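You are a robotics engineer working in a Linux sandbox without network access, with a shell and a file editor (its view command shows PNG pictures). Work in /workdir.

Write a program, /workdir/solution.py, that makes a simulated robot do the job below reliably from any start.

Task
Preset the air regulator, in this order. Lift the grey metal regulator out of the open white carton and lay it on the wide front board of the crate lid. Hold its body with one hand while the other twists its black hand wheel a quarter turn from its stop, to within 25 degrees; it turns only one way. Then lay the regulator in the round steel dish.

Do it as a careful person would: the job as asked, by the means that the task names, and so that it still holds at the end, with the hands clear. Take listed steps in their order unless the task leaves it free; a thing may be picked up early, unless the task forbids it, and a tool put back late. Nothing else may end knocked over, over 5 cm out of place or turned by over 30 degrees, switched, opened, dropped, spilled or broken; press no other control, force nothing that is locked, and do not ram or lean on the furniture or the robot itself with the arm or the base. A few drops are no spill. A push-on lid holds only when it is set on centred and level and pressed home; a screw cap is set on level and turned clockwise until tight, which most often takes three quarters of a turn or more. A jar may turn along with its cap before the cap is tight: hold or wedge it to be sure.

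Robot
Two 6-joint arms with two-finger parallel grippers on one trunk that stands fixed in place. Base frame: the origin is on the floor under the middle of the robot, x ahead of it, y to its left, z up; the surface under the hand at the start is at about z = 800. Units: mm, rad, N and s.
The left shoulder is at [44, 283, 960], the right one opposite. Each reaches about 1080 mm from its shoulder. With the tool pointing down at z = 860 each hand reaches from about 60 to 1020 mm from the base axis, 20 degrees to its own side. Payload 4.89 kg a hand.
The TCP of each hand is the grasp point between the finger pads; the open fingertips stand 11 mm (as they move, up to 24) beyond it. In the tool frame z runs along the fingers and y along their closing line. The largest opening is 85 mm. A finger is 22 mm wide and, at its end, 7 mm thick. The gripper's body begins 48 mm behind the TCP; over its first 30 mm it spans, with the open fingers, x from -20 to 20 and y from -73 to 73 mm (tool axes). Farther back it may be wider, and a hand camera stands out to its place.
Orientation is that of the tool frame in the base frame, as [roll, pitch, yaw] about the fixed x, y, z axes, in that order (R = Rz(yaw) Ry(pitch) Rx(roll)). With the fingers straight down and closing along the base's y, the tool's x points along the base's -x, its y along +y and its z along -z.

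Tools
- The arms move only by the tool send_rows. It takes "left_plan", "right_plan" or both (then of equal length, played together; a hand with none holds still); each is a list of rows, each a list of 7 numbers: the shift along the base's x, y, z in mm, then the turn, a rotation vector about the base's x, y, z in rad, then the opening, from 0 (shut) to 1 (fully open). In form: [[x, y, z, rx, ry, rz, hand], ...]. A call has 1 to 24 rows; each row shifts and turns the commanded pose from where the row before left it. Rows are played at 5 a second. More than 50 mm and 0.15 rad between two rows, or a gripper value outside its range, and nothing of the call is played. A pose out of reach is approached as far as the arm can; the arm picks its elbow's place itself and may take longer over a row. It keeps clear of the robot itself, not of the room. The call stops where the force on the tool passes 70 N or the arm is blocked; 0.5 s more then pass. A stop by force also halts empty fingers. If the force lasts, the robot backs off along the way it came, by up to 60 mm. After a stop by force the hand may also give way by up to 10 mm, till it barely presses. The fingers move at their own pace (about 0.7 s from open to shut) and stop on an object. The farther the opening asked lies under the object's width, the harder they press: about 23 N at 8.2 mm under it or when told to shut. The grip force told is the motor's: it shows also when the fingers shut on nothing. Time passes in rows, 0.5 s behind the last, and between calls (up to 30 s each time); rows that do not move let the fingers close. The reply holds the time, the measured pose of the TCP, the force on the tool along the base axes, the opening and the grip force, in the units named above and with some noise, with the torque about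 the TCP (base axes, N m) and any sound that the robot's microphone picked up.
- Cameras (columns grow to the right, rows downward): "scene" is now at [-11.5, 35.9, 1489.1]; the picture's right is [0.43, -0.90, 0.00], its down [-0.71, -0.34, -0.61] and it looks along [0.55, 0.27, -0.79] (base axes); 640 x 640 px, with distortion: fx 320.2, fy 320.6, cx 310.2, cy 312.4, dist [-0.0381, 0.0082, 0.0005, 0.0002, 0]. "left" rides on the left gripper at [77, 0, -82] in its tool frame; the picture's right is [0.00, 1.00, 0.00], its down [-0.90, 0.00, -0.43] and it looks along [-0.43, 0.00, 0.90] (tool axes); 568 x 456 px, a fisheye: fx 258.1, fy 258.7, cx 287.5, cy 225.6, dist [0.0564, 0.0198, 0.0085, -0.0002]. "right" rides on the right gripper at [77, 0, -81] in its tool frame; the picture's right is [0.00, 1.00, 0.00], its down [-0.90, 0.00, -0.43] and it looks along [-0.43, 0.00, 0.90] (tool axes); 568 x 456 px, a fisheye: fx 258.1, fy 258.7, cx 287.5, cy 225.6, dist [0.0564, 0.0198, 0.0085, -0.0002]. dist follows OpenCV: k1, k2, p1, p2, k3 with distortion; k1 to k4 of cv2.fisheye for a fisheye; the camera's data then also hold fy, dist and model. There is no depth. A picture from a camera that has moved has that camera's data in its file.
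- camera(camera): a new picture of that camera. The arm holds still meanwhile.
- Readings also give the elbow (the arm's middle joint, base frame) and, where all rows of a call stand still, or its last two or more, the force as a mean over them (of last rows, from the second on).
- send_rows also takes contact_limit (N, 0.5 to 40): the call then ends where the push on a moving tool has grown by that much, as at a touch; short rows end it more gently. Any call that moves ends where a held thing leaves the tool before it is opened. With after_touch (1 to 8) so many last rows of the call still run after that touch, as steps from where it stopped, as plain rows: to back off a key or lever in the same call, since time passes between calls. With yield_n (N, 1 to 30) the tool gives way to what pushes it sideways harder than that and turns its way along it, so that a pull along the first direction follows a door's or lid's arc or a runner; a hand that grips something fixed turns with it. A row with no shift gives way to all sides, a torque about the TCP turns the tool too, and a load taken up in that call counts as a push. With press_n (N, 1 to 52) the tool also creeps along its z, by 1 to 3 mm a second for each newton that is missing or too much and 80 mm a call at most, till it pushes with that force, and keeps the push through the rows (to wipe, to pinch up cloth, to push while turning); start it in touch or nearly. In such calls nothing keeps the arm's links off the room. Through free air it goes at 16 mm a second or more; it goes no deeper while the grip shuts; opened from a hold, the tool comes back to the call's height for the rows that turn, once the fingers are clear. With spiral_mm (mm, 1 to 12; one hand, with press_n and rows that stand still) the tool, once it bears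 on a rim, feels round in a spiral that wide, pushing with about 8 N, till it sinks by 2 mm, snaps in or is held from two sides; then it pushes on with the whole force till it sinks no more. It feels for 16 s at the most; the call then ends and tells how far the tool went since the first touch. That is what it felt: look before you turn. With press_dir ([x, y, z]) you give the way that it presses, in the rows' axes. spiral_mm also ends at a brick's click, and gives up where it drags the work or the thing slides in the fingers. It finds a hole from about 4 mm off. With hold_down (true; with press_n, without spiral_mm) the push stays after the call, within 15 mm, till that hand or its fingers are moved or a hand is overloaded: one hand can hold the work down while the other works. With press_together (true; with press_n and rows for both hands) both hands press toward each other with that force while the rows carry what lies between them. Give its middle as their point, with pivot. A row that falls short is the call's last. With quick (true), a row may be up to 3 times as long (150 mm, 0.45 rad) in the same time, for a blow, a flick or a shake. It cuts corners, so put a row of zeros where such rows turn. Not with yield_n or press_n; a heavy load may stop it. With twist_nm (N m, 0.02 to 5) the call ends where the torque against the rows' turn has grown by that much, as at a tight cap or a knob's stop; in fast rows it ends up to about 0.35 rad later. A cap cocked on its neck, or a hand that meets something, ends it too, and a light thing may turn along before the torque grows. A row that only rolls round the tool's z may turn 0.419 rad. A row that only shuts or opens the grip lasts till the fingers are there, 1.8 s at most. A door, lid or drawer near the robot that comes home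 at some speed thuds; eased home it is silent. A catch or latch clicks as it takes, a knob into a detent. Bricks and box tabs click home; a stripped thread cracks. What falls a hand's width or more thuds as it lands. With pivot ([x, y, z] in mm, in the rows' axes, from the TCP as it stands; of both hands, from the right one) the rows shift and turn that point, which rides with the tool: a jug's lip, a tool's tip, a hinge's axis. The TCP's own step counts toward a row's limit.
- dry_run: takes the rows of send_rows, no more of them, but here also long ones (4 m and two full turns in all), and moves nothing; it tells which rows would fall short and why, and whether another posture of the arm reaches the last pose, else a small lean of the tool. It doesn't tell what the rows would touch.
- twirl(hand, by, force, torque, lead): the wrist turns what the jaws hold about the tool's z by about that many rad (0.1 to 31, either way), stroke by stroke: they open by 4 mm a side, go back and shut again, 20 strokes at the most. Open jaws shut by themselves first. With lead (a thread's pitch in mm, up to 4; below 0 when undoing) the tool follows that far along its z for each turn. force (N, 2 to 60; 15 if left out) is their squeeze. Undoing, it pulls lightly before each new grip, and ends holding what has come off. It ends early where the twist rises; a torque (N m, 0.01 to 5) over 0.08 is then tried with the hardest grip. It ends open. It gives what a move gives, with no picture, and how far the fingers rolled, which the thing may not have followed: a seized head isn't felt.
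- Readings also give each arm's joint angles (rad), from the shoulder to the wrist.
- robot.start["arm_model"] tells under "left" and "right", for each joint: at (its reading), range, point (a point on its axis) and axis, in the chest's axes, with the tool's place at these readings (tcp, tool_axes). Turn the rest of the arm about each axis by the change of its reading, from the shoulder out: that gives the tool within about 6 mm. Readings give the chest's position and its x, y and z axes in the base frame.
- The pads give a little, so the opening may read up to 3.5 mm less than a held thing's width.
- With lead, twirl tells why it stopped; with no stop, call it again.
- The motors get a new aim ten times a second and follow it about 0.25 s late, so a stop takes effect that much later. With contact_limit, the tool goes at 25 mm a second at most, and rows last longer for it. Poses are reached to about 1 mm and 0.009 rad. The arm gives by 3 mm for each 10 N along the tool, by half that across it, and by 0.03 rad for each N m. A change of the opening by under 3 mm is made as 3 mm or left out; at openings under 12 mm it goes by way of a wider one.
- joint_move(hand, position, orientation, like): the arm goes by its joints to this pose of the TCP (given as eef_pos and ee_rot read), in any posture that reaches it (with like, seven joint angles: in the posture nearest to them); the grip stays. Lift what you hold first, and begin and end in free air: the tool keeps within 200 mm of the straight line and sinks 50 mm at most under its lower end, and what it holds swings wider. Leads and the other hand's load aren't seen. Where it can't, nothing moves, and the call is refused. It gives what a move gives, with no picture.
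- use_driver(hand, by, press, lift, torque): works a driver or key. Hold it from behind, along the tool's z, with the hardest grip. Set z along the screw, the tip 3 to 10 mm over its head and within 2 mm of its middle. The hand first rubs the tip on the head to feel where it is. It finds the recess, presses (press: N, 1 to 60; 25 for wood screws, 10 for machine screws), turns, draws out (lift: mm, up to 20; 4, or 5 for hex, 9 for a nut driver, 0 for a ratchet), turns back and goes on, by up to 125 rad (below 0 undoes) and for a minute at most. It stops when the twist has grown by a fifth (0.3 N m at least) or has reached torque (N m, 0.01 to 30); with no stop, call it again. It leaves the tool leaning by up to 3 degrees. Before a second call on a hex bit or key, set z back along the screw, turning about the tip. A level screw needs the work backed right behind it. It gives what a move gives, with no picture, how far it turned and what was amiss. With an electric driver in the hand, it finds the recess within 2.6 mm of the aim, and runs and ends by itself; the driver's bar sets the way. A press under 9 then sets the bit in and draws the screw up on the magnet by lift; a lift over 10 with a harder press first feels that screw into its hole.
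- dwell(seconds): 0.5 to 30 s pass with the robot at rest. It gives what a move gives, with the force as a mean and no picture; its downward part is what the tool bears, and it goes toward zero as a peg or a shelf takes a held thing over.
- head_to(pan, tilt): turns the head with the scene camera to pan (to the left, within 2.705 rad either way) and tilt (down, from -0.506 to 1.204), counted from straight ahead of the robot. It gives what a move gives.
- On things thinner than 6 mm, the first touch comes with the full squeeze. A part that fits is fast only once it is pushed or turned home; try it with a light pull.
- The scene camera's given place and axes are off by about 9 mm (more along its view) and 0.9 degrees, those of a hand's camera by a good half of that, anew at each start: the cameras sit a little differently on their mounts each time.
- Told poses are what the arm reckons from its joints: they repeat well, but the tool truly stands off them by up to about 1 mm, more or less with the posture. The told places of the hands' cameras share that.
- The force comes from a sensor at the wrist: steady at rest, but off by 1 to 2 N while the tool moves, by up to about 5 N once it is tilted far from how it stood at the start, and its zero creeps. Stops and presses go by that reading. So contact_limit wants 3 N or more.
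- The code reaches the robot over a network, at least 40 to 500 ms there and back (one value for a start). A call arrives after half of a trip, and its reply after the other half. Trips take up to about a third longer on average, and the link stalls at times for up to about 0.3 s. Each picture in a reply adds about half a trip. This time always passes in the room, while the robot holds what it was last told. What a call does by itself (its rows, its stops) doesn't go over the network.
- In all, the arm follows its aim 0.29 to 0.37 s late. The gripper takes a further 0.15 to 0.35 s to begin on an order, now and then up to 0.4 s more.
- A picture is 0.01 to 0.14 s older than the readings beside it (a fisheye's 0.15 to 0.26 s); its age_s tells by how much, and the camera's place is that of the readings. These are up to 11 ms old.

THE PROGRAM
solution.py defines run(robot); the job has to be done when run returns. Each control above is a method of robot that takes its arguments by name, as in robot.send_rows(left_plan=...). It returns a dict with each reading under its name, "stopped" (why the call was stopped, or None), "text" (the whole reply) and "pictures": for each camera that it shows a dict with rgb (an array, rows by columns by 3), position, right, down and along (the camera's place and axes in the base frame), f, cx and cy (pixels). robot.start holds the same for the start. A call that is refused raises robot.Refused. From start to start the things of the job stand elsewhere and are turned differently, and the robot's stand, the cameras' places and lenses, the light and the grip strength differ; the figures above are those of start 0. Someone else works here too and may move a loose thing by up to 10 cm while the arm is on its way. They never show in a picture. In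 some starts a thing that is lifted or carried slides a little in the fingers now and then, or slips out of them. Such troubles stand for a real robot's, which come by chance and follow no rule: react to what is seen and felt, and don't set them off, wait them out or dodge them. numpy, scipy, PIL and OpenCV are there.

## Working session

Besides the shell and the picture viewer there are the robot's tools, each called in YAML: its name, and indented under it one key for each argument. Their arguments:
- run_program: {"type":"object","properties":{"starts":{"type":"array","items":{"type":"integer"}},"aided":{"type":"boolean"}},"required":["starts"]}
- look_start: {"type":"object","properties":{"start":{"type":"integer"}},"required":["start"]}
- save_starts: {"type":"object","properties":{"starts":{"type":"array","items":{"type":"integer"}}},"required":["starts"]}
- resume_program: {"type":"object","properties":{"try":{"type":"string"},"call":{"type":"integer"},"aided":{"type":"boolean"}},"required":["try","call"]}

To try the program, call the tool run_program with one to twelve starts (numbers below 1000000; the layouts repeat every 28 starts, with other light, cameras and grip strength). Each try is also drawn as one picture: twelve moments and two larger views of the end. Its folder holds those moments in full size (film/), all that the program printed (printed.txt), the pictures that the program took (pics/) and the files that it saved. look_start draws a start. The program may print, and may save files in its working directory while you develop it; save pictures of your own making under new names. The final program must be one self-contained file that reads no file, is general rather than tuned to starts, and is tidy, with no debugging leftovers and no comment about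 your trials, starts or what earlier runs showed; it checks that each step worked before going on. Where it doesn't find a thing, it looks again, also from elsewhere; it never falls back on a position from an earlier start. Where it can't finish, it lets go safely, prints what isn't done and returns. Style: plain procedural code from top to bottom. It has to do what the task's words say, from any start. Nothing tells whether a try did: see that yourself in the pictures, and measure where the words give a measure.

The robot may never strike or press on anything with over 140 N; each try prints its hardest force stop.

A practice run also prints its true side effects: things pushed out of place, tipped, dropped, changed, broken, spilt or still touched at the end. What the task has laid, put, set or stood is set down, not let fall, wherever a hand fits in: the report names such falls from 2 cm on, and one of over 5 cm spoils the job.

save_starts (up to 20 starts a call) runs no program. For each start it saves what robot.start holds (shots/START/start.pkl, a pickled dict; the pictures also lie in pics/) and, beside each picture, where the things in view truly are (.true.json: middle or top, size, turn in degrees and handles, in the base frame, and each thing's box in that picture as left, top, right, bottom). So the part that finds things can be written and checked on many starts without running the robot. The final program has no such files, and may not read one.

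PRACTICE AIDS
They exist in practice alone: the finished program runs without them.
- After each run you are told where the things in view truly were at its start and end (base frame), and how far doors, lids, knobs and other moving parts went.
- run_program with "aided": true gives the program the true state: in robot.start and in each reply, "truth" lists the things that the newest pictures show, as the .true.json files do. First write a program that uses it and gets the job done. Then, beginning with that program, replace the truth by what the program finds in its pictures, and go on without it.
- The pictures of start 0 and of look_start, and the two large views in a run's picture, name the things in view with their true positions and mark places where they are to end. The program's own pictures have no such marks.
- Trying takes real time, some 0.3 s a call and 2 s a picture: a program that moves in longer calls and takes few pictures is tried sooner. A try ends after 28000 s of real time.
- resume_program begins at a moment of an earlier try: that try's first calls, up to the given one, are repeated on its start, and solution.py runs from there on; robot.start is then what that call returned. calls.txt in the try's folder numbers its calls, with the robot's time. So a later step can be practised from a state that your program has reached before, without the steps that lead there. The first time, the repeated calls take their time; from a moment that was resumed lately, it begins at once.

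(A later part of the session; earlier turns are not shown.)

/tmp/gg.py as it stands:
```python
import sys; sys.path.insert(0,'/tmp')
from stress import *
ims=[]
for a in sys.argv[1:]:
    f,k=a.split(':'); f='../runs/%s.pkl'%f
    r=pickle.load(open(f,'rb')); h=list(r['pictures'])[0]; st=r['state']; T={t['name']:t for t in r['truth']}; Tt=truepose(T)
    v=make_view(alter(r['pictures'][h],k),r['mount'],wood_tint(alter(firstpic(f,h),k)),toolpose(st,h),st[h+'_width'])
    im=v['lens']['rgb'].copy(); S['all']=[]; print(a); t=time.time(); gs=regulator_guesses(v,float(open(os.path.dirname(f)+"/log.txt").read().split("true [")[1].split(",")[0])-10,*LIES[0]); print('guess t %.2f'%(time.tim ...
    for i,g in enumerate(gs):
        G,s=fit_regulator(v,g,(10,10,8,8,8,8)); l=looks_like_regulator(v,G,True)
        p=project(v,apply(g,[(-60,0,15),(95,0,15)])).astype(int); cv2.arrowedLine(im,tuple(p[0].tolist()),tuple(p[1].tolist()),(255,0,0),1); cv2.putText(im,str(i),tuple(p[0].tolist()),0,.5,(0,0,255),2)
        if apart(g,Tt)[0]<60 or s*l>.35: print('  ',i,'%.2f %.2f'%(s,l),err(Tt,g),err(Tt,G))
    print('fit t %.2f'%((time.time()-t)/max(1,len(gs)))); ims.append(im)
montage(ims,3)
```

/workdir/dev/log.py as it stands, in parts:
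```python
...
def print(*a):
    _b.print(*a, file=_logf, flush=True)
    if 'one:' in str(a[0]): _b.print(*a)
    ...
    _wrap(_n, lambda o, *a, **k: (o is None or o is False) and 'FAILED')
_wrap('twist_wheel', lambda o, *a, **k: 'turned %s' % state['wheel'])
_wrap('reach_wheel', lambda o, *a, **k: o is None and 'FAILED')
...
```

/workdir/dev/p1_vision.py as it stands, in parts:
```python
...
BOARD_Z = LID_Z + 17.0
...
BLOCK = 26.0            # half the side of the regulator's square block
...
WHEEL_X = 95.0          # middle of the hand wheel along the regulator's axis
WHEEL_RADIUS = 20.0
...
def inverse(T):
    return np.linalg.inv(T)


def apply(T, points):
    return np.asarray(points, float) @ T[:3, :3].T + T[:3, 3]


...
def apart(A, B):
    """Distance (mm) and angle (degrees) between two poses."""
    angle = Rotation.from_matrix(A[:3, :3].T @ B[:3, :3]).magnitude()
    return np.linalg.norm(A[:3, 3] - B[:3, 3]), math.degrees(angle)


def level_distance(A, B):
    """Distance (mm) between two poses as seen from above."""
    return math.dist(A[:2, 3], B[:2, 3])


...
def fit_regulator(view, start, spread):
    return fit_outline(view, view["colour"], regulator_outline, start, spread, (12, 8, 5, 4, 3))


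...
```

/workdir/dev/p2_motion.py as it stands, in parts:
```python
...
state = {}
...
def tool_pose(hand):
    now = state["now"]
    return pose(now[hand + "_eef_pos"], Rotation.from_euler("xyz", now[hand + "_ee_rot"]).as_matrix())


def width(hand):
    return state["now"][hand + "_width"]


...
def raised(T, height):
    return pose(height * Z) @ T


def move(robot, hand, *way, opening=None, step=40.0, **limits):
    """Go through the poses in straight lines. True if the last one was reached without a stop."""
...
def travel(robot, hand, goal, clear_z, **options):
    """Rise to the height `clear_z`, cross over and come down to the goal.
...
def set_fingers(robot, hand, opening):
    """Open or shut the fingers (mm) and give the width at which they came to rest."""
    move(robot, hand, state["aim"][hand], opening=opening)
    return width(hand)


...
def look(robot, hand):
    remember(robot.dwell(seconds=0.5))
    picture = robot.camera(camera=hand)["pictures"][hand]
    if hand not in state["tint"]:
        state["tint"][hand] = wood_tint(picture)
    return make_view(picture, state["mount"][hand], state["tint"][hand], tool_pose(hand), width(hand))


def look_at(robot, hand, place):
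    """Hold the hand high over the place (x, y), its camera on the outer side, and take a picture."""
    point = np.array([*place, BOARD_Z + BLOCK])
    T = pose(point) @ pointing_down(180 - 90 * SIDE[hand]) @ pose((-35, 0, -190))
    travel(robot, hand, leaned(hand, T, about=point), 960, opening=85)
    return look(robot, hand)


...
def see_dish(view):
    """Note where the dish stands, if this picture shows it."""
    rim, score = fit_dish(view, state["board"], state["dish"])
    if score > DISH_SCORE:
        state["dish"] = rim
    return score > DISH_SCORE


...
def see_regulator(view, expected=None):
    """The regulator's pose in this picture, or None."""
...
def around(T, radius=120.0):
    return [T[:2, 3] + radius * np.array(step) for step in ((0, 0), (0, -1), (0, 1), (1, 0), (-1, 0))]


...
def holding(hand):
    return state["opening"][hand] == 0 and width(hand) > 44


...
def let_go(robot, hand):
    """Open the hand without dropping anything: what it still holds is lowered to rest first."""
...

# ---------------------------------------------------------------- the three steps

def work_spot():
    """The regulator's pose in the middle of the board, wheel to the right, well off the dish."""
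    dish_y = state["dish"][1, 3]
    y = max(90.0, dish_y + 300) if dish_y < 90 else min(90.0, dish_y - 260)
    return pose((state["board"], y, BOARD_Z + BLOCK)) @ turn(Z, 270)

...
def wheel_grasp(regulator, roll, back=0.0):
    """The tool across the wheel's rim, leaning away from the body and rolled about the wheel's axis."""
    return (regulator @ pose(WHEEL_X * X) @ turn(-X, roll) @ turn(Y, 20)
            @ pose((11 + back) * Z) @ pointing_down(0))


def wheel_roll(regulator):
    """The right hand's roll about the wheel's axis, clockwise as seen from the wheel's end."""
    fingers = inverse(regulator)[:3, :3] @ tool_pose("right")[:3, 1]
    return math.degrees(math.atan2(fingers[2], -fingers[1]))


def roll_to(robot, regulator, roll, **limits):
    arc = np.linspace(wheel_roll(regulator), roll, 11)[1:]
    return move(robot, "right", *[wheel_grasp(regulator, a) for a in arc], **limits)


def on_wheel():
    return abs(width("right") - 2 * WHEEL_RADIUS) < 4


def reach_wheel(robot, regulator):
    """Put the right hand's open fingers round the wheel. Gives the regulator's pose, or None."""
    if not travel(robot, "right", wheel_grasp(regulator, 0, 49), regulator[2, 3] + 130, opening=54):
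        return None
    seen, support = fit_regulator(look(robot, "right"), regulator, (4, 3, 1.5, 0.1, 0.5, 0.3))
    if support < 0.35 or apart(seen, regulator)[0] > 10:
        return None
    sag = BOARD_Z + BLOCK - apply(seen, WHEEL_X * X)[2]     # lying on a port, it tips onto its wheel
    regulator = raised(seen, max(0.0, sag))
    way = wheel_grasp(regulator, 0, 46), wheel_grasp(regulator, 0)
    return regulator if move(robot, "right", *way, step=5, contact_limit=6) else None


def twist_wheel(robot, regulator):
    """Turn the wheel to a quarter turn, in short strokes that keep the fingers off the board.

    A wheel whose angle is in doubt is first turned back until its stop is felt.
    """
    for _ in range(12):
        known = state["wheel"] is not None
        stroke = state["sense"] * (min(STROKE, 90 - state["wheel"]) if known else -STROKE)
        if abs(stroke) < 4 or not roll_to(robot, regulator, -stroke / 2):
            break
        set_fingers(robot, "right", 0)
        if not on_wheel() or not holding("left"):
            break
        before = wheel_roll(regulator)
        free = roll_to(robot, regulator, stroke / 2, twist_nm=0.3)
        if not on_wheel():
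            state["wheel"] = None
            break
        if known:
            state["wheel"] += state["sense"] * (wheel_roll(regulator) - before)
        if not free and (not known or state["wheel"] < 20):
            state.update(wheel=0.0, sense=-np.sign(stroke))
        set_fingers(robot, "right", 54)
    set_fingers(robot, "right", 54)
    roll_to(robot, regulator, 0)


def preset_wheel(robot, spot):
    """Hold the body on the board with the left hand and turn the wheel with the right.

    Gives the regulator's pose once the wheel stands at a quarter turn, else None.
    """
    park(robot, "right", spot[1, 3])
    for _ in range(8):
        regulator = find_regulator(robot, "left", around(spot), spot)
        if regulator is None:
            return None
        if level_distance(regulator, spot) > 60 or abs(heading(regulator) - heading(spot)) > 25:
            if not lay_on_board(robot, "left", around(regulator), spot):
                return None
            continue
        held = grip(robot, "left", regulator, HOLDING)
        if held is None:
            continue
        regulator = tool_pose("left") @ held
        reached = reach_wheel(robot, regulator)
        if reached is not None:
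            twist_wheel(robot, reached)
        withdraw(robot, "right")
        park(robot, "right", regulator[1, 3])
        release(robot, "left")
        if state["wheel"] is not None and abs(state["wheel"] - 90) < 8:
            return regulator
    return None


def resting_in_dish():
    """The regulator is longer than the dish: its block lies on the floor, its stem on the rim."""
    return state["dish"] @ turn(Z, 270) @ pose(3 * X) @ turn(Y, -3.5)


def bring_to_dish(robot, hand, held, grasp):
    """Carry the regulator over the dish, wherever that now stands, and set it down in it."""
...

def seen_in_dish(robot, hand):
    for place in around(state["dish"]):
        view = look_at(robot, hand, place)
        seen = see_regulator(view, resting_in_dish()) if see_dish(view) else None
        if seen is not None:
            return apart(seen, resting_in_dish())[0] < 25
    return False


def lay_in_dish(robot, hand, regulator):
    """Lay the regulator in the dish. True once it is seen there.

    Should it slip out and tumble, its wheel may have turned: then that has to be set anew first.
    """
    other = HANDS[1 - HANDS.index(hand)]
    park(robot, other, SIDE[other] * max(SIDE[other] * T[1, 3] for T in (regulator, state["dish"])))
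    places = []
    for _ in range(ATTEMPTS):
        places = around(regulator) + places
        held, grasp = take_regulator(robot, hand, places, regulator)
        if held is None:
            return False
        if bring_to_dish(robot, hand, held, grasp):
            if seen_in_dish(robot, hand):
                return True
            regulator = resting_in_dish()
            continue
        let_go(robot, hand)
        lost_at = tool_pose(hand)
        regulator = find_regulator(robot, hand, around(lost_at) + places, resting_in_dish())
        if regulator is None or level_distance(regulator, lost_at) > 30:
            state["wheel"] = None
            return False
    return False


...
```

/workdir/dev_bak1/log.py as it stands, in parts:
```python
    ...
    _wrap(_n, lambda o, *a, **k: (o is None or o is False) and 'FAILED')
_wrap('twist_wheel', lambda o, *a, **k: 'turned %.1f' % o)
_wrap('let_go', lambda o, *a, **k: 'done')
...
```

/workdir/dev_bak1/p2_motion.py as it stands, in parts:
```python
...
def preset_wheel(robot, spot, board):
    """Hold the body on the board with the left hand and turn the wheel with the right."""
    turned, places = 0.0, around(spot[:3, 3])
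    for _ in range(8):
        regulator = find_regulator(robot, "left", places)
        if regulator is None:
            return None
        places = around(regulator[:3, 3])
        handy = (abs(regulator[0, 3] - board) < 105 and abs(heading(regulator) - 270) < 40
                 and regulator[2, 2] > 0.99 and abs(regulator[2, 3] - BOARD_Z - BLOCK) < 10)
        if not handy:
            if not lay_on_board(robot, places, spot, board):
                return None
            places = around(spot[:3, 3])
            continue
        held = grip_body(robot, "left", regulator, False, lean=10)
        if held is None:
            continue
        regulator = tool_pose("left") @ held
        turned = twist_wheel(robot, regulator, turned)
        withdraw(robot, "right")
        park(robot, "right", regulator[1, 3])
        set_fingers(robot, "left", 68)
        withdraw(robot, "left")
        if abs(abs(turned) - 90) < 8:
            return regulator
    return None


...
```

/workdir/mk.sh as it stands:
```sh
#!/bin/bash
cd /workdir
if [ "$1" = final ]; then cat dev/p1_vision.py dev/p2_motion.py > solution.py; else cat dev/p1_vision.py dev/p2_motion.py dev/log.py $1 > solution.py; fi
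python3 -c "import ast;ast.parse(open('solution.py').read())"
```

```bash
cd /workdir; cp dev/p2_motion.py dev/p2_redo.py.bak; cp dev/p2_good025.py.bak dev/p2_motion.py
python3 - <<'EOF'
import re
p='dev/p2_motion.py'; s=open(p).read()
def rep(a,b):
    global s
    assert s.count(a)==1,(s.count(a),a); s=s.replace(a,b)
i=s.index('def twist_wheel'); j=s.index('def preset_wheel')
s=s[:i]+'''def wheel_roll(regulator):
    """The right hand's roll about the wheel's axis, clockwise as seen from the wheel's end."""
    fingers = inverse(regulator)[:3, :3] @ tool_pose("right")[:3, 1]
    return math.degrees(math.atan2(fingers[2], -fingers[1]))


def roll_to(robot, regulator, roll, **limits):
    arc = np.linspace(wheel_roll(regulator), roll, 7)[1:]
    return move(robot, "right", *[wheel_grasp(regulator, a) for a in arc], **limits)


def on_wheel():
    return abs(width("right") - 2 * WHEEL_RADIUS) < 4


def reach_wheel(robot, regulator):
    """Put the right hand's open fingers round the wheel. Gives the regulator's pose, or None."""
    if not travel(robot, "right", wheel_grasp(regulator, 0, 49), regulator[2, 3] + 130, opening=54):
        return None
    seen, support = fit_regulator(look(robot, "right"), regulator, (4, 3, 1.5, 0.1, 0.5, 0.3))
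    if support < 0.35 or apart(seen, regulator)[0] > 10:
        return None
    sag = BOARD_Z + BLOCK - apply(seen, WHEEL_X * X)[2]     # lying on a port, it tips onto its wheel
    regulator = raised(seen, max(0.0, sag))
    way = wheel_grasp(regulator, 0, 46), wheel_grasp(regulator, 0)
    return regulator if move(robot, "right", *way, step=5, contact_limit=6) else None


def twist_wheel(robot, regulator, turned):
    """Turn the wheel on to a quarter turn, in short strokes that keep the fingers off the board.

    A wheel that resists from the outset is at its stop and is tried the other way. Gives the
    angle reached.
    """
    sense = -1 if turned < 0 else 1
    for _ in range(8):
        stroke = sense * min(STROKE, QUARTER - abs(turned))
        if abs(stroke) < 4 or not roll_to(robot, regulator, -stroke / 2):
            break
        set_fingers(robot, "right", 0)
        if not on_wheel() or not holding("left"):
            break
        before = wheel_roll(regulator)
        free = roll_to(robot, regulator, stroke / 2, twist_nm=0.45)
        if not on_wheel():
            break
        turned += wheel_roll(regulator) - before
        set_fingers(robot, "right", 54)
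        if not free and abs(turned) < 20:
            sense, turned = -sense, 0.0
    set_fingers(robot, "right", 54)
    roll_to(robot, regulator, 0)
    return turned


'''+s[j:]
rep('''        turned = twist_wheel(robot, regulator, turned)
''','''        reached = reach_wheel(robot, regulator)
        if reached is not None:
            turned = twist_wheel(robot, reached, turned)
''')
rep('abs(abs(turned) - 90) < 8','abs(abs(turned) - QUARTER) < 8')
rep('''def lay_in_dish(''','''def seen_in_dish(robot, hand):
    for place in around(state["dish"]):
        view = look_at(robot, hand, place)
        seen = see_regulator(view, resting_in_dish()) if see_dish(view) else None
        if seen is not None:
            return apart(seen, resting_in_dish())[0] < 25
    return False


def lay_in_dish(''')
rep('''        if bring_to_dish(robot, hand, held, grasp):
            for place in around(state["dish"]):
                view = look_at(robot, hand, place)
                seen = see_regulator(view, resting_in_dish()) if see_dish(view) else None
                if seen is not None:
                    break
            if seen is not None and apart(seen, resting_in_dish())[0] < 25:
                return True
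        else:
            let_go(robot, hand)
''','''        if not bring_to_dish(robot, hand, held, grasp):
            let_go(robot, hand)
        elif seen_in_dish(robot, hand):
            return True
''')
rep('''# ---------------------------------------------------------------- the three steps

''','''# ---------------------------------------------------------------- the three steps

QUARTER = 92.0          # degrees for the fingers to roll: the wheel lags them a little
STROKE = 31.0           # degrees in one grip


''')
s=re.sub(r'math\.dist\(([\w\["\]()]+)\[:2, 3\], ([\w\["\]()]+?)\[:2, 3\]\)',r'level_distance(\1, \2)',s)
open(p,'w').write(s)
p='dev/log.py'; s=open(p).read()
rep("'turned %s' % state['wheel']","'turned %.1f' % o")
open(p,'w').write(s)
EOF
./mk.sh final; awk 'length>110{print FILENAME": "FNR}' solution.py; diff dev/p1_good025.py.bak dev/p1_vision.py; diff dev/p2_good025.py.bak dev/p2_motion.py | grep -c '^[<>]'
python3 - <<'EOF'
import ast,builtins,re
src=open('/workdir/solution.py').read(); t=ast.parse(src)
top=[n.name for n in t.body if isinstance(n,ast.FunctionDef)]+[x.id for n in t.body if isinstance(n,ast.Assign) for x in ast.walk(n.targets[0]) if isinstance(x,ast.Name)]
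print('unused',[n for n in top if len(re.findall(r'\b'+n+r'\b',src))<2 and n!='run'])
stores={x.id for x in ast.walk(t) if isinstance(x,ast.Name) and isinstance(x.ctx,ast.Store)}|{a.arg for a in ast.walk(t) if isinstance(a,ast.arg)}|{n.name for n in ast.walk(t) if isinstance(n,ast.FunctionDef)}|{'itertools','math','cv2','np','least_squares','Rotation','refusal'}
print('undefined',{x.id for x in ast.walk(t) if isinstance(x,ast.Name)}-stores-set(dir(builtins)))
print(re.findall(r'open\(|truth|pickle|print\(',src), src.count('\n'))
EOF
cd dev; timeout 200 python3 /tmp/gg.py 025_start175510/p03:none 023_start1243/p03:none 2>&1 | tail -12
```

```text
76a77,81
> def level_distance(A, B):
>     """Distance (mm) between two poses as seen from above."""
>     return math.dist(A[:2, 3], B[:2, 3])
> 
> 
353c358
<     metals = [np.interp(grey, [0.2, 0.8, 1.4, 2], [0, 1, 1, 0]) * np.clip(light / 0.5, 0, 1) for grey in greys]
---
>     metals = np.interp(greys, [0.2, 0.8, 1.4, 2], [0, 1, 1, 0]) * np.clip(light / 0.5, 0, 1)
97
unused []
undefined set()
['print('] 1039
   3 0.30 0.00 [  9.   -5.3  10.    0.    0.  158.2] [  7.6  -9.4  25.    8.3   5.1 157.4]
   8 0.80 1.00 [ 1.2 -1.1 10.   0.   0.  -1.8] [ 0.5  0.7 -2.6 -1.6 -0.5 -0.3]
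   10 0.45 0.00 [ -8.8  -0.7  10.    0.    0.  178.2] [  -7.1    3.9   -1.2  -15.7  -24.8 -173.8]
fit t 0.10
023_start1243/p03:none
guess t 1.34
   0 0.73 1.00 [ -2.4  -7.6  10.    0.    0.  -11.8] [  6.2   3.7 -13.7   3.2  -3.4  -2.4]
   4 0.36 0.00 [ 17.6  -8.3  10.    0.    0.  158.2] [  5.9 -13.6  26.4   2.8   3.8 154.8]
   5 0.28 0.00 [-16.2  -1.2  10.    0.    0.  178.2] [-22.2  -1.   21.6  -4.2 -20.  176.8]
   6 0.35 0.00 [  19.9    1.7   10.    -0.    -0.  -161.8] [  13.6    5.2   17.5   17.8   -5.9 -164.7]
   8 0.76 1.00 [-4.2 -1.6 10.   0.   0.  -1.8] [-0.2  0.2 -0.6 -0.   0.6 -0.1]
fit t 0.09
```

run_program:
  starts: [20,21,22,23,24,25,26,27]

```text
start 20: the program ran to its end; ended at 146 s after 82 calls; force stops 0; side effects: none; picture: runs/027_start20/film.png
truly, at the start (base frame, mm): air regulator middle [901.0, 191.0, 828.0], turned -88.0 degrees; front lid board top [465.0, 20.0, 817.0], turned -90.0 degrees; regulator hand wheel middle [904.0, 96.0, 828.0], turned to -0.0 degrees (shut 0.0, open 2160.0); parts dish top [485.0, 7.0, 831.0], turned 97.0 degrees; 45 mm O-ring middle [674.0, -154.0, 808.0], turned -90.0 degrees; 53 mm O-ring middle [666.0, -167.0, 804.0], turned -90.0 degrees; 9 x 16 x 3.5 mm stem seal middle [672.0, -159.0, 803.0], turned -90.0 degrees; flat flange gasket middle [666.0, -165.0, 801.0], turned -90.0 degrees; o-ring bag middle [695.0, -165.0, 804.0]; small o-ring bag middle [720.0, -165.0, 802.0]; 14 mm O-ring middle [727.0, -173.0, 803.0], turned -90.0 degrees; 46 mm O-ring middle [699.0, -51.0, 815.0], turned -91.0 degrees; 28 x 50 x 7 mm rod seal middle [696.0, -57.0, 810.0], turned -90.0 degrees; 28 x 50 x 5 mm rod seal middle [678.0, -53.0, 804.0], turned -90.0 degrees; rod seal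 bag middle [696.0, -63.0, 805.0]; grey rubber washer middle [684.0, -55.0, 801.0], turned -90.0 degrees
truly, at the end (base frame, mm): air regulator middle [485.0, 3.0, 859.0], turned -90.0 degrees; front lid board top [465.0, 20.0, 817.0], turned -90.0 degrees; regulator hand wheel middle [485.0, -92.0, 865.0], turned to 89.0 degrees (shut 0.0, open 2160.0); parts dish top [485.0, 7.0, 831.0], turned 97.0 degrees; regulator adjusting screw middle [485.0, -73.0, 863.0], slid to 0.3 (shut 0.0, open 8.0); steel parts dish middle [485.0, 7.0, 838.0], turned 97.0 degrees; 43 x 59 x 6.5 mm piston seal middle [665.0, 26.0, 812.0], turned -90.0 degrees; 64 mm O-ring middle [671.0, 27.0, 817.0], turned -90.0 degrees; grey rubber diaphragm middle [667.0, 26.0, 801.0], turned -90.0 degrees; 28 x 50 x 5 mm rod seal middle [678.0, -53.0, 804.0], turned -90.0 degrees; 42 x 65 x 7 mm piston seal middle [673.0, 25.0, 805.0], turned -90.0 degrees; 46 mm O-ring middle [699.0, -51.0, 815.0], turned -91.0 degrees; grey rubber washer middle [684.0, -55.0, 801.0], turned -90.0 degrees; 28 x 50 x 7 mm rod seal middle [696.0, -57.0, 810.0], turned -90.0 degrees; piston seal bag middle [695.0, 18.0, 807.0]; rod seal bag middle [696.0, -63.0, 805.0]
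truly, parts that move: regulator hand wheel turns from 0 (shut) to 2160 (open) degrees: -0 at the start, -0 to 89.1 on the way, 89 at the end; carton lid turns from 0 (shut) to 150 (open) degrees: 150 at the start, 150 to 150 on the way, 150 at the end; regulator adjusting screw slides from 0 (shut) to 8 (open) mm: -0 at the start, -0 to 0.3 on the way, 0.3 at the end
Done: the regulator is preset and lies in the dish.

start 21: the program ran to its end; ended at 219 s after 135 calls; force stops 0; side effects: none; picture: runs/027_start21/film.png
truly, at the start (base frame, mm): air regulator middle [851.0, 242.0, 828.0], turned -88.0 degrees; front lid board top [415.0, 70.0, 817.0], turned -90.0 degrees; regulator hand wheel middle [854.0, 147.0, 828.0], turned to -0.0 degrees (shut 0.0, open 2160.0); parts dish top [422.0, -253.0, 831.0], turned 78.0 degrees; 45 mm O-ring middle [624.0, -104.0, 808.0], turned -90.0 degrees; 53 mm O-ring middle [616.0, -117.0, 804.0], turned -90.0 degrees; 9 x 16 x 3.5 mm stem seal middle [622.0, -109.0, 803.0], turned -90.0 degrees; flat flange gasket middle [616.0, -115.0, 801.0], turned -90.0 degrees; steel parts dish middle [422.0, -253.0, 838.0], turned 78.0 degrees; o-ring bag middle [645.0, -115.0, 804.0]; 14 mm O-ring middle [664.0, -130.0, 802.0], turned -90.0 degrees; 14 mm O-ring middle [664.0, -115.0, 802.0], turned -90.0 degrees; small o-ring bag middle [670.0, -115.0, 802.0]; 46 mm O-ring middle [649.0, -1.0, 815.0], turned -91.0 degrees; 28 x 50 x 7 mm rod seal middle [646.0, -6.0, 810.0], turned -90.0 degrees; 28 x 50 x 5 mm rod seal middle [628.0, -3.0, 804.0], turned -90.0 degrees
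truly, at the end (base frame, mm): air regulator middle [421.0, -257.0, 859.0], turned -90.0 degrees; front lid board top [415.0, 70.0, 817.0], turned -90.0 degrees; regulator hand wheel middle [421.0, -351.0, 865.0], turned to 89.0 degrees (shut 0.0, open 2160.0); regulator adjusting screw middle [421.0, -332.0, 863.0], slid to 0.3 (shut 0.0, open 8.0); steel parts dish middle [422.0, -253.0, 838.0], turned 78.0 degrees; grey wiper ring middle [635.0, 302.0, 805.0], turned -90.0 degrees; 8 x 20 x 6 mm valve seat middle [605.0, 262.0, 804.0], turned -90.0 degrees; grey guide bush middle [660.0, 302.0, 808.0], turned -55.0 degrees; small bush bag middle [658.0, 303.0, 803.0]; 53 mm O-ring middle [616.0, -117.0, 804.0], turned -90.0 degrees; rubber valve cup middle [635.0, 262.0, 806.0], turned -90.0 degrees; 32 mm O-ring middle [675.0, 495.0, 802.0], turned -90.0 degrees; flat flange gasket middle [616.0, -115.0, 801.0], turned -90.0 degrees; 45 mm O-ring middle [624.0, -104.0, 808.0], turned -90.0 degrees; small cup bag middle [646.0, 263.0, 804.0]; 9 x 16 x 3.5 mm stem seal middle [622.0, -109.0, 803.0], turned -90.0 degrees
truly, parts that move: regulator hand wheel turns from 0 (shut) to 2160 (open) degrees: -0 at the start, -0 to 89.1 on the way, 89 at the end; carton lid turns from 0 (shut) to 150 (open) degrees: 150 at the start, 150 to 150 on the way, 150 at the end; regulator adjusting screw slides from 0 (shut) to 8 (open) mm: -0 at the start, -0 to 0.3 on the way, 0.3 at the end
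Done: the regulator is preset and lies in the dish.

start 22: the program ran to its end; ended at 182 s after 98 calls; force stops 0; side effects: none; picture: runs/027_start22/film.png
truly, at the start (base frame, mm): air regulator middle [851.0, 192.0, 828.0], turned -88.0 degrees; front lid board top [415.0, 20.0, 817.0], turned -90.0 degrees; regulator hand wheel middle [854.0, 97.0, 828.0], turned to -0.0 degrees (shut 0.0, open 2160.0); parts dish top [440.0, -343.0, 831.0], turned 10.0 degrees; 45 mm O-ring middle [624.0, -154.0, 808.0], turned -90.0 degrees; 53 mm O-ring middle [616.0, -167.0, 804.0], turned -90.0 degrees; 9 x 16 x 3.5 mm stem seal middle [622.0, -159.0, 803.0], turned -90.0 degrees; flat flange gasket middle [616.0, -165.0, 801.0], turned -90.0 degrees; o-ring bag middle [645.0, -165.0, 804.0]; steel parts dish middle [440.0, -343.0, 838.0], turned 10.0 degrees; chevron seal set middle [622.0, 158.0, 814.0], turned -90.0 degrees; chevron seal set middle [648.0, 119.0, 821.0], turned 122.0 degrees; small o-ring bag middle [670.0, -165.0, 802.0]; dark red port plug middle [622.0, 158.0, 806.0], turned -90.0 degrees; 8 x 20 x 6 mm valve seat middle [605.0, 212.0, 804.0], turned -90.0 degrees; thermal switch middle [605.0, 128.0, 804.0], turned -88.0 degrees
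truly, at the end (base frame, mm): air regulator middle [440.0, -346.0, 859.0], turned -91.0 degrees; front lid board top [415.0, 20.0, 817.0], turned -90.0 degrees; regulator hand wheel middle [439.0, -441.0, 864.0], turned to 91.8 degrees (shut 0.0, open 2160.0); parts dish top [440.0, -343.0, 831.0], turned 10.0 degrees; regulator adjusting screw middle [439.0, -421.0, 863.0], slid to 0.3 (shut 0.0, open 8.0); steel parts dish middle [440.0, -343.0, 838.0], turned 10.0 degrees; open poly bag middle [682.0, 458.0, 801.0]; 53 mm O-ring middle [616.0, -167.0, 804.0], turned -90.0 degrees; grey wiper ring middle [635.0, 252.0, 805.0], turned -90.0 degrees; flat flange gasket middle [616.0, -165.0, 801.0], turned -90.0 degrees; 9 x 16 x 3.5 mm stem seal middle [622.0, -159.0, 803.0], turned -90.0 degrees; 45 mm O-ring middle [624.0, -154.0, 808.0], turned -90.0 degrees; 8 x 20 x 6 mm valve seat middle [605.0, 212.0, 804.0], turned -90.0 degrees; grey guide bush middle [660.0, 252.0, 808.0], turned -55.0 degrees; small bush bag middle [658.0, 253.0, 803.0]; o-ring bag middle [645.0, -165.0, 804.0]
truly, parts that move: regulator hand wheel turns from 0 (shut) to 2160 (open) degrees: -0 at the start, -0 to 91.9 on the way, 91.8 at the end; carton lid turns from 0 (shut) to 150 (open) degrees: 150 at the start, 150 to 150 on the way, 150 at the end; regulator adjusting screw slides from 0 (shut) to 8 (open) mm: -0 at the start, -0 to 0.3 on the way, 0.3 at the end
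Done: the regulator is preset and lies in the dish.

start 23: the program ran to its end; ended at 167 s after 86 calls; force stops 0; side effects: none; picture: runs/027_start23/film.png
truly, at the start (base frame, mm): air regulator middle [851.0, 192.0, 828.0], turned -88.0 degrees; front lid board top [415.0, 20.0, 817.0], turned -90.0 degrees; regulator hand wheel middle [854.0, 97.0, 828.0], turned to -0.0 degrees (shut 0.0, open 2160.0); parts dish top [471.0, -379.0, 831.0], turned 86.0 degrees; steel parts dish middle [471.0, -379.0, 838.0], turned 86.0 degrees; chevron seal set middle [622.0, 158.0, 814.0], turned -90.0 degrees; chevron seal set middle [668.0, 158.0, 814.0], turned -90.0 degrees; rubber valve cup middle [635.0, 212.0, 806.0], turned -90.0 degrees; chevron seal set middle [648.0, 119.0, 821.0], turned 122.0 degrees; small cup bag middle [646.0, 213.0, 804.0]; grey guide bush middle [660.0, 252.0, 808.0], turned -55.0 degrees; valve parts bag middle [663.0, 231.0, 805.0]; 8 x 20 x 6 mm valve seat middle [605.0, 212.0, 804.0], turned -90.0 degrees; dark red port plug middle [622.0, 158.0, 806.0], turned -90.0 degrees; grey wiper ring middle [635.0, 252.0, 805.0], turned -90.0 degrees; dark red port plug middle [668.0, 158.0, 806.0], turned -90.0 degrees
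truly, at the end (base frame, mm): air regulator middle [470.0, -383.0, 859.0], turned -90.0 degrees; front lid board top [415.0, 20.0, 817.0], turned -90.0 degrees; regulator hand wheel middle [471.0, -477.0, 864.0], turned to 90.7 degrees (shut 0.0, open 2160.0); parts dish top [471.0, -379.0, 831.0], turned 86.0 degrees; regulator adjusting screw middle [471.0, -458.0, 863.0], slid to 0.3 (shut 0.0, open 8.0); steel parts dish middle [471.0, -379.0, 838.0], turned 86.0 degrees; adjustable spanner middle [640.0, -440.0, 808.0], turned -65.0 degrees; open poly bag middle [682.0, 458.0, 801.0]; grey wiper ring middle [635.0, 252.0, 805.0], turned -90.0 degrees; 53 mm O-ring middle [616.0, -167.0, 804.0], turned -90.0 degrees; flat flange gasket middle [616.0, -165.0, 801.0], turned -90.0 degrees; 45 mm O-ring middle [624.0, -154.0, 808.0], turned -90.0 degrees; 8 x 20 x 6 mm valve seat middle [605.0, 212.0, 804.0], turned -90.0 degrees; small bush bag middle [658.0, 253.0, 803.0]; o-ring bag middle [645.0, -165.0, 804.0]; rubber valve cup middle [635.0, 212.0, 806.0], turned -90.0 degrees
truly, parts that move: regulator hand wheel turns from 0 (shut) to 2160 (open) degrees: -0 at the start, -0 to 90.8 on the way, 90.7 at the end; carton lid turns from 0 (shut) to 150 (open) degrees: 150 at the start, 150 to 150 on the way, 150 at the end; regulator adjusting screw slides from 0 (shut) to 8 (open) mm: -0 at the start, -0 to 0.3 on the way, 0.3 at the end
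Done: the regulator is preset and lies in the dish.

start 24: the program ran to its end; ended at 1163 s after 744 calls; force stops 0; side effects: none; picture: runs/027_start24/film.png
truly, at the start (base frame, mm): air regulator middle [851.0, 192.0, 828.0], turned -88.0 degrees; front lid board top [415.0, 20.0, 817.0], turned -90.0 degrees; parts dish top [368.0, 57.0, 831.0], turned 114.0 degrees; 45 mm O-ring middle [624.0, -154.0, 808.0], turned -90.0 degrees; 53 mm O-ring middle [616.0, -167.0, 804.0], turned -90.0 degrees; 9 x 16 x 3.5 mm stem seal middle [622.0, -159.0, 803.0], turned -90.0 degrees; flat flange gasket middle [616.0, -165.0, 801.0], turned -90.0 degrees; o-ring bag middle [645.0, -165.0, 804.0]; 14 mm O-ring middle [664.0, -165.0, 802.0], turned -90.0 degrees; 14 mm O-ring middle [664.0, -180.0, 802.0], turned -90.0 degrees; 46 mm O-ring middle [649.0, -51.0, 815.0], turned -91.0 degrees; small o-ring bag middle [670.0, -165.0, 802.0]; 28 x 50 x 7 mm rod seal middle [646.0, -56.0, 810.0], turned -90.0 degrees; 28 x 50 x 5 mm rod seal middle [628.0, -53.0, 804.0], turned -90.0 degrees; grey wiper ring middle [635.0, 252.0, 805.0], turned -90.0 degrees; 14 mm O-ring middle [677.0, -173.0, 803.0], turned -90.0 degrees
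truly, at the end (base frame, mm): air regulator middle [483.0, 117.0, 843.0], turned -90.0 degrees; front lid board top [415.0, 20.0, 817.0], turned -90.0 degrees; regulator hand wheel middle [483.0, 22.0, 843.0], turned to 85.4 degrees (shut 0.0, open 2160.0); parts dish top [368.0, 57.0, 831.0], turned 114.0 degrees; regulator adjusting screw middle [483.0, 42.0, 843.0], slid to 0.3 (shut 0.0, open 8.0); steel parts dish middle [368.0, 57.0, 838.0], turned 114.0 degrees; thermal switch middle [605.0, 128.0, 804.0], turned -88.0 degrees; chevron seal set middle [622.0, 158.0, 814.0], turned -90.0 degrees; dark red port plug middle [622.0, 158.0, 806.0], turned -90.0 degrees; 8 x 20 x 6 mm valve seat middle [605.0, 212.0, 804.0], turned -90.0 degrees; oval rubber gasket cap middle [623.0, 87.0, 805.0], turned -56.0 degrees; chevron seal set middle [648.0, 119.0, 821.0], turned 122.0 degrees; 43 x 59 x 6.5 mm piston seal middle [615.0, 26.0, 812.0], turned -90.0 degrees; 64 mm O-ring middle [621.0, 28.0, 817.0], turned -90.0 degrees; rubber valve cup middle [635.0, 212.0, 806.0], turned -90.0 degrees; grey rubber diaphragm middle [617.0, 26.0, 801.0], turned -90.0 degrees
truly, parts that move: regulator hand wheel turns from 0 (shut) to 2160 (open) degrees: -0 at the start, -0 to 90.5 on the way, 85.4 at the end; carton lid turns from 0 (shut) to 150 (open) degrees: 150 at the start, 150 to 150 on the way, 150 at the end; regulator adjusting screw slides from 0 (shut) to 8 (open) mm: -0 at the start, -0 to 0.3 on the way, 0.3 at the end
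Not done: the regulator is not in the dish

start 25: the program ran to its end; ended at 151 s after 84 calls; force stops 0; side effects: none; picture: runs/027_start25/film.png
truly, at the start (base frame, mm): air regulator middle [901.0, 191.0, 828.0], turned -88.0 degrees; front lid board top [465.0, 20.0, 817.0], turned -90.0 degrees; regulator hand wheel middle [904.0, 96.0, 828.0], turned to -0.0 degrees (shut 0.0, open 2160.0); parts dish top [483.0, -228.0, 831.0], turned -120.0 degrees; 8 x 20 x 6 mm valve seat middle [655.0, 212.0, 804.0], turned -90.0 degrees; chevron seal set middle [672.0, 158.0, 814.0], turned -90.0 degrees; rubber valve cup middle [685.0, 212.0, 806.0], turned -90.0 degrees; grey wiper ring middle [685.0, 252.0, 805.0], turned -90.0 degrees; small cup bag middle [696.0, 213.0, 804.0]; grey guide bush middle [710.0, 252.0, 808.0], turned -55.0 degrees; dark red port plug middle [672.0, 158.0, 806.0], turned -90.0 degrees; valve parts bag middle [713.0, 231.0, 805.0]; small bush bag middle [708.0, 253.0, 803.0]; chevron seal set middle [718.0, 158.0, 814.0], turned -90.0 degrees; chevron seal set middle [698.0, 119.0, 821.0], turned 122.0 degrees; thermal switch middle [655.0, 127.0, 804.0], turned -88.0 degrees
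truly, at the end (base frame, mm): air regulator middle [485.0, -233.0, 859.0], turned -90.0 degrees; front lid board top [465.0, 20.0, 817.0], turned -90.0 degrees; regulator hand wheel middle [485.0, -328.0, 865.0], turned to 89.3 degrees (shut 0.0, open 2160.0); parts dish top [483.0, -228.0, 831.0], turned -120.0 degrees; regulator adjusting screw middle [485.0, -309.0, 864.0], slid to 0.3 (shut 0.0, open 8.0); steel parts dish middle [483.0, -228.0, 838.0], turned -120.0 degrees; 53 mm O-ring middle [666.0, -167.0, 804.0], turned -90.0 degrees; flat flange gasket middle [666.0, -165.0, 801.0], turned -90.0 degrees; 45 mm O-ring middle [674.0, -154.0, 808.0], turned -90.0 degrees; 9 x 16 x 3.5 mm stem seal middle [672.0, -159.0, 803.0], turned -90.0 degrees; o-ring bag middle [695.0, -165.0, 804.0]; 32 mm O-ring middle [690.0, 470.0, 802.0], turned -90.0 degrees; 14 mm O-ring middle [714.0, -180.0, 802.0], turned -90.0 degrees; 14 mm O-ring middle [714.0, -165.0, 802.0], turned -90.0 degrees; 28 x 50 x 5 mm rod seal middle [678.0, -53.0, 804.0], turned -90.0 degrees; small o-ring bag middle [720.0, -165.0, 802.0]
truly, parts that move: regulator hand wheel turns from 0 (shut) to 2160 (open) degrees: -0 at the start, -0 to 89.3 on the way, 89.3 at the end; carton lid turns from 0 (shut) to 150 (open) degrees: 150 at the start, 150 to 150 on the way, 150 at the end; regulator adjusting screw slides from 0 (shut) to 8 (open) mm: -0 at the start, -0 to 0.3 on the way, 0.3 at the end
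Done: the regulator is preset and lies in the dish.

start 26: the program ran to its end; ended at 162 s after 91 calls; force stops 0; side effects: none; picture: runs/027_start26/film.png
truly, at the start (base frame, mm): air regulator middle [951.0, 241.0, 828.0], turned -88.0 degrees; front lid board top [515.0, 70.0, 817.0], turned -90.0 degrees; parts dish top [465.0, -13.0, 831.0], turned 142.0 degrees; grey wiper ring middle [735.0, 302.0, 805.0], turned -90.0 degrees; 8 x 20 x 6 mm valve seat middle [705.0, 262.0, 804.0], turned -90.0 degrees; grey guide bush middle [760.0, 302.0, 808.0], turned -55.0 degrees; small bush bag middle [758.0, 303.0, 803.0]; 32 mm O-ring middle [740.0, 520.0, 802.0], turned -90.0 degrees; rubber valve cup middle [735.0, 262.0, 806.0], turned -90.0 degrees; small cup bag middle [746.0, 263.0, 804.0]; valve parts bag middle [763.0, 280.0, 805.0]; 32 mm O-ring middle [775.0, 495.0, 802.0], turned -90.0 degrees; 53 mm O-ring middle [716.0, -117.0, 804.0], turned -90.0 degrees; flat flange gasket middle [716.0, -115.0, 801.0], turned -90.0 degrees; 45 mm O-ring middle [724.0, -104.0, 808.0], turned -90.0 degrees; 9 x 16 x 3.5 mm stem seal middle [722.0, -109.0, 803.0], turned -90.0 degrees
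truly, at the end (base frame, mm): air regulator middle [465.0, -18.0, 859.0], turned -90.0 degrees; front lid board top [515.0, 70.0, 817.0], turned -90.0 degrees; regulator hand wheel middle [465.0, -113.0, 865.0], turned to 89.2 degrees (shut 0.0, open 2160.0); parts dish top [465.0, -13.0, 831.0], turned 142.0 degrees; regulator adjusting screw middle [465.0, -94.0, 863.0], slid to 0.3 (shut 0.0, open 8.0); steel parts dish middle [465.0, -13.0, 838.0], turned 142.0 degrees; 53 mm O-ring middle [716.0, -117.0, 804.0], turned -90.0 degrees; 45 mm O-ring middle [724.0, -104.0, 808.0], turned -90.0 degrees; flat flange gasket middle [716.0, -115.0, 801.0], turned -90.0 degrees; 9 x 16 x 3.5 mm stem seal middle [722.0, -109.0, 803.0], turned -90.0 degrees; 28 x 50 x 5 mm rod seal middle [728.0, -3.0, 804.0], turned -90.0 degrees; 43 x 59 x 6.5 mm piston seal middle [715.0, 76.0, 812.0], turned -90.0 degrees; 64 mm O-ring middle [721.0, 77.0, 817.0], turned -90.0 degrees; grey rubber washer middle [734.0, -6.0, 801.0], turned -90.0 degrees; 46 mm O-ring middle [749.0, -1.0, 815.0], turned -91.0 degrees; adjustable spanner middle [740.0, -390.0, 808.0], turned -65.0 degrees
truly, parts that move: carton lid turns from 0 (shut) to 150 (open) degrees: 150 at the start, 150 to 150 on the way, 150 at the end; regulator hand wheel turns from 0 (shut) to 2160 (open) degrees: -0 at the start, -0 to 89.3 on the way, 89.2 at the end; regulator adjusting screw slides from 0 (shut) to 8 (open) mm: -0 at the start, -0 to 0.3 on the way, 0.3 at the end
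Done: the regulator is preset and lies in the dish.

start 27: the program ran to its end; ended at 163 s after 84 calls; force stops 0; side effects: none; picture: runs/027_start27/film.png
truly, at the start (base frame, mm): air regulator middle [901.0, 191.0, 828.0], turned -88.0 degrees; front lid board top [465.0, 20.0, 817.0], turned -90.0 degrees; regulator hand wheel middle [904.0, 96.0, 828.0], turned to -0.0 degrees (shut 0.0, open 2160.0); parts dish top [404.0, -329.0, 831.0], turned 150.0 degrees; 8 x 20 x 6 mm valve seat middle [655.0, 212.0, 804.0], turned -90.0 degrees; chevron seal set middle [672.0, 158.0, 814.0], turned -90.0 degrees; rubber valve cup middle [685.0, 212.0, 806.0], turned -90.0 degrees; grey wiper ring middle [685.0, 252.0, 805.0], turned -90.0 degrees; dark red port plug middle [672.0, 158.0, 806.0], turned -90.0 degrees; small cup bag middle [696.0, 213.0, 804.0]; grey guide bush middle [710.0, 252.0, 808.0], turned -55.0 degrees; small bush bag middle [708.0, 253.0, 803.0]; valve parts bag middle [713.0, 231.0, 805.0]; thermal switch middle [655.0, 127.0, 804.0], turned -88.0 degrees; chevron seal set middle [698.0, 119.0, 821.0], turned 122.0 degrees; chevron seal set middle [718.0, 158.0, 814.0], turned -90.0 degrees
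truly, at the end (base frame, mm): air regulator middle [404.0, -335.0, 859.0], turned -90.0 degrees; front lid board top [465.0, 20.0, 817.0], turned -90.0 degrees; regulator hand wheel middle [404.0, -429.0, 865.0], turned to 90.5 degrees (shut 0.0, open 2160.0); parts dish top [404.0, -329.0, 831.0], turned 150.0 degrees; regulator adjusting screw middle [404.0, -410.0, 864.0], slid to 0.3 (shut 0.0, open 8.0); steel parts dish middle [404.0, -329.0, 838.0], turned 150.0 degrees; 32 mm O-ring middle [690.0, 470.0, 802.0], turned -90.0 degrees; 32 mm O-ring middle [725.0, 445.0, 802.0], turned -90.0 degrees; open poly bag middle [732.0, 458.0, 801.0]; grey wiper ring middle [685.0, 252.0, 805.0], turned -90.0 degrees; 8 x 20 x 6 mm valve seat middle [655.0, 212.0, 804.0], turned -90.0 degrees; grey guide bush middle [710.0, 252.0, 808.0], turned -55.0 degrees; small bush bag middle [708.0, 253.0, 803.0]; rubber valve cup middle [685.0, 212.0, 806.0], turned -90.0 degrees; 53 mm O-ring middle [666.0, -167.0, 804.0], turned -90.0 degrees; flat flange gasket middle [666.0, -165.0, 801.0], turned -90.0 degrees
truly, parts that move: regulator hand wheel turns from 0 (shut) to 2160 (open) degrees: -0 at the start, -0 to 90.6 on the way, 90.5 at the end; carton lid turns from 0 (shut) to 150 (open) degrees: 150 at the start, 150 to 150 on the way, 150 at the end; regulator adjusting screw slides from 0 (shut) to 8 (open) mm: -0 at the start, -0 to 0.3 on the way, 0.3 at the end
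Done: the regulator is preset and lies in the dish.
```

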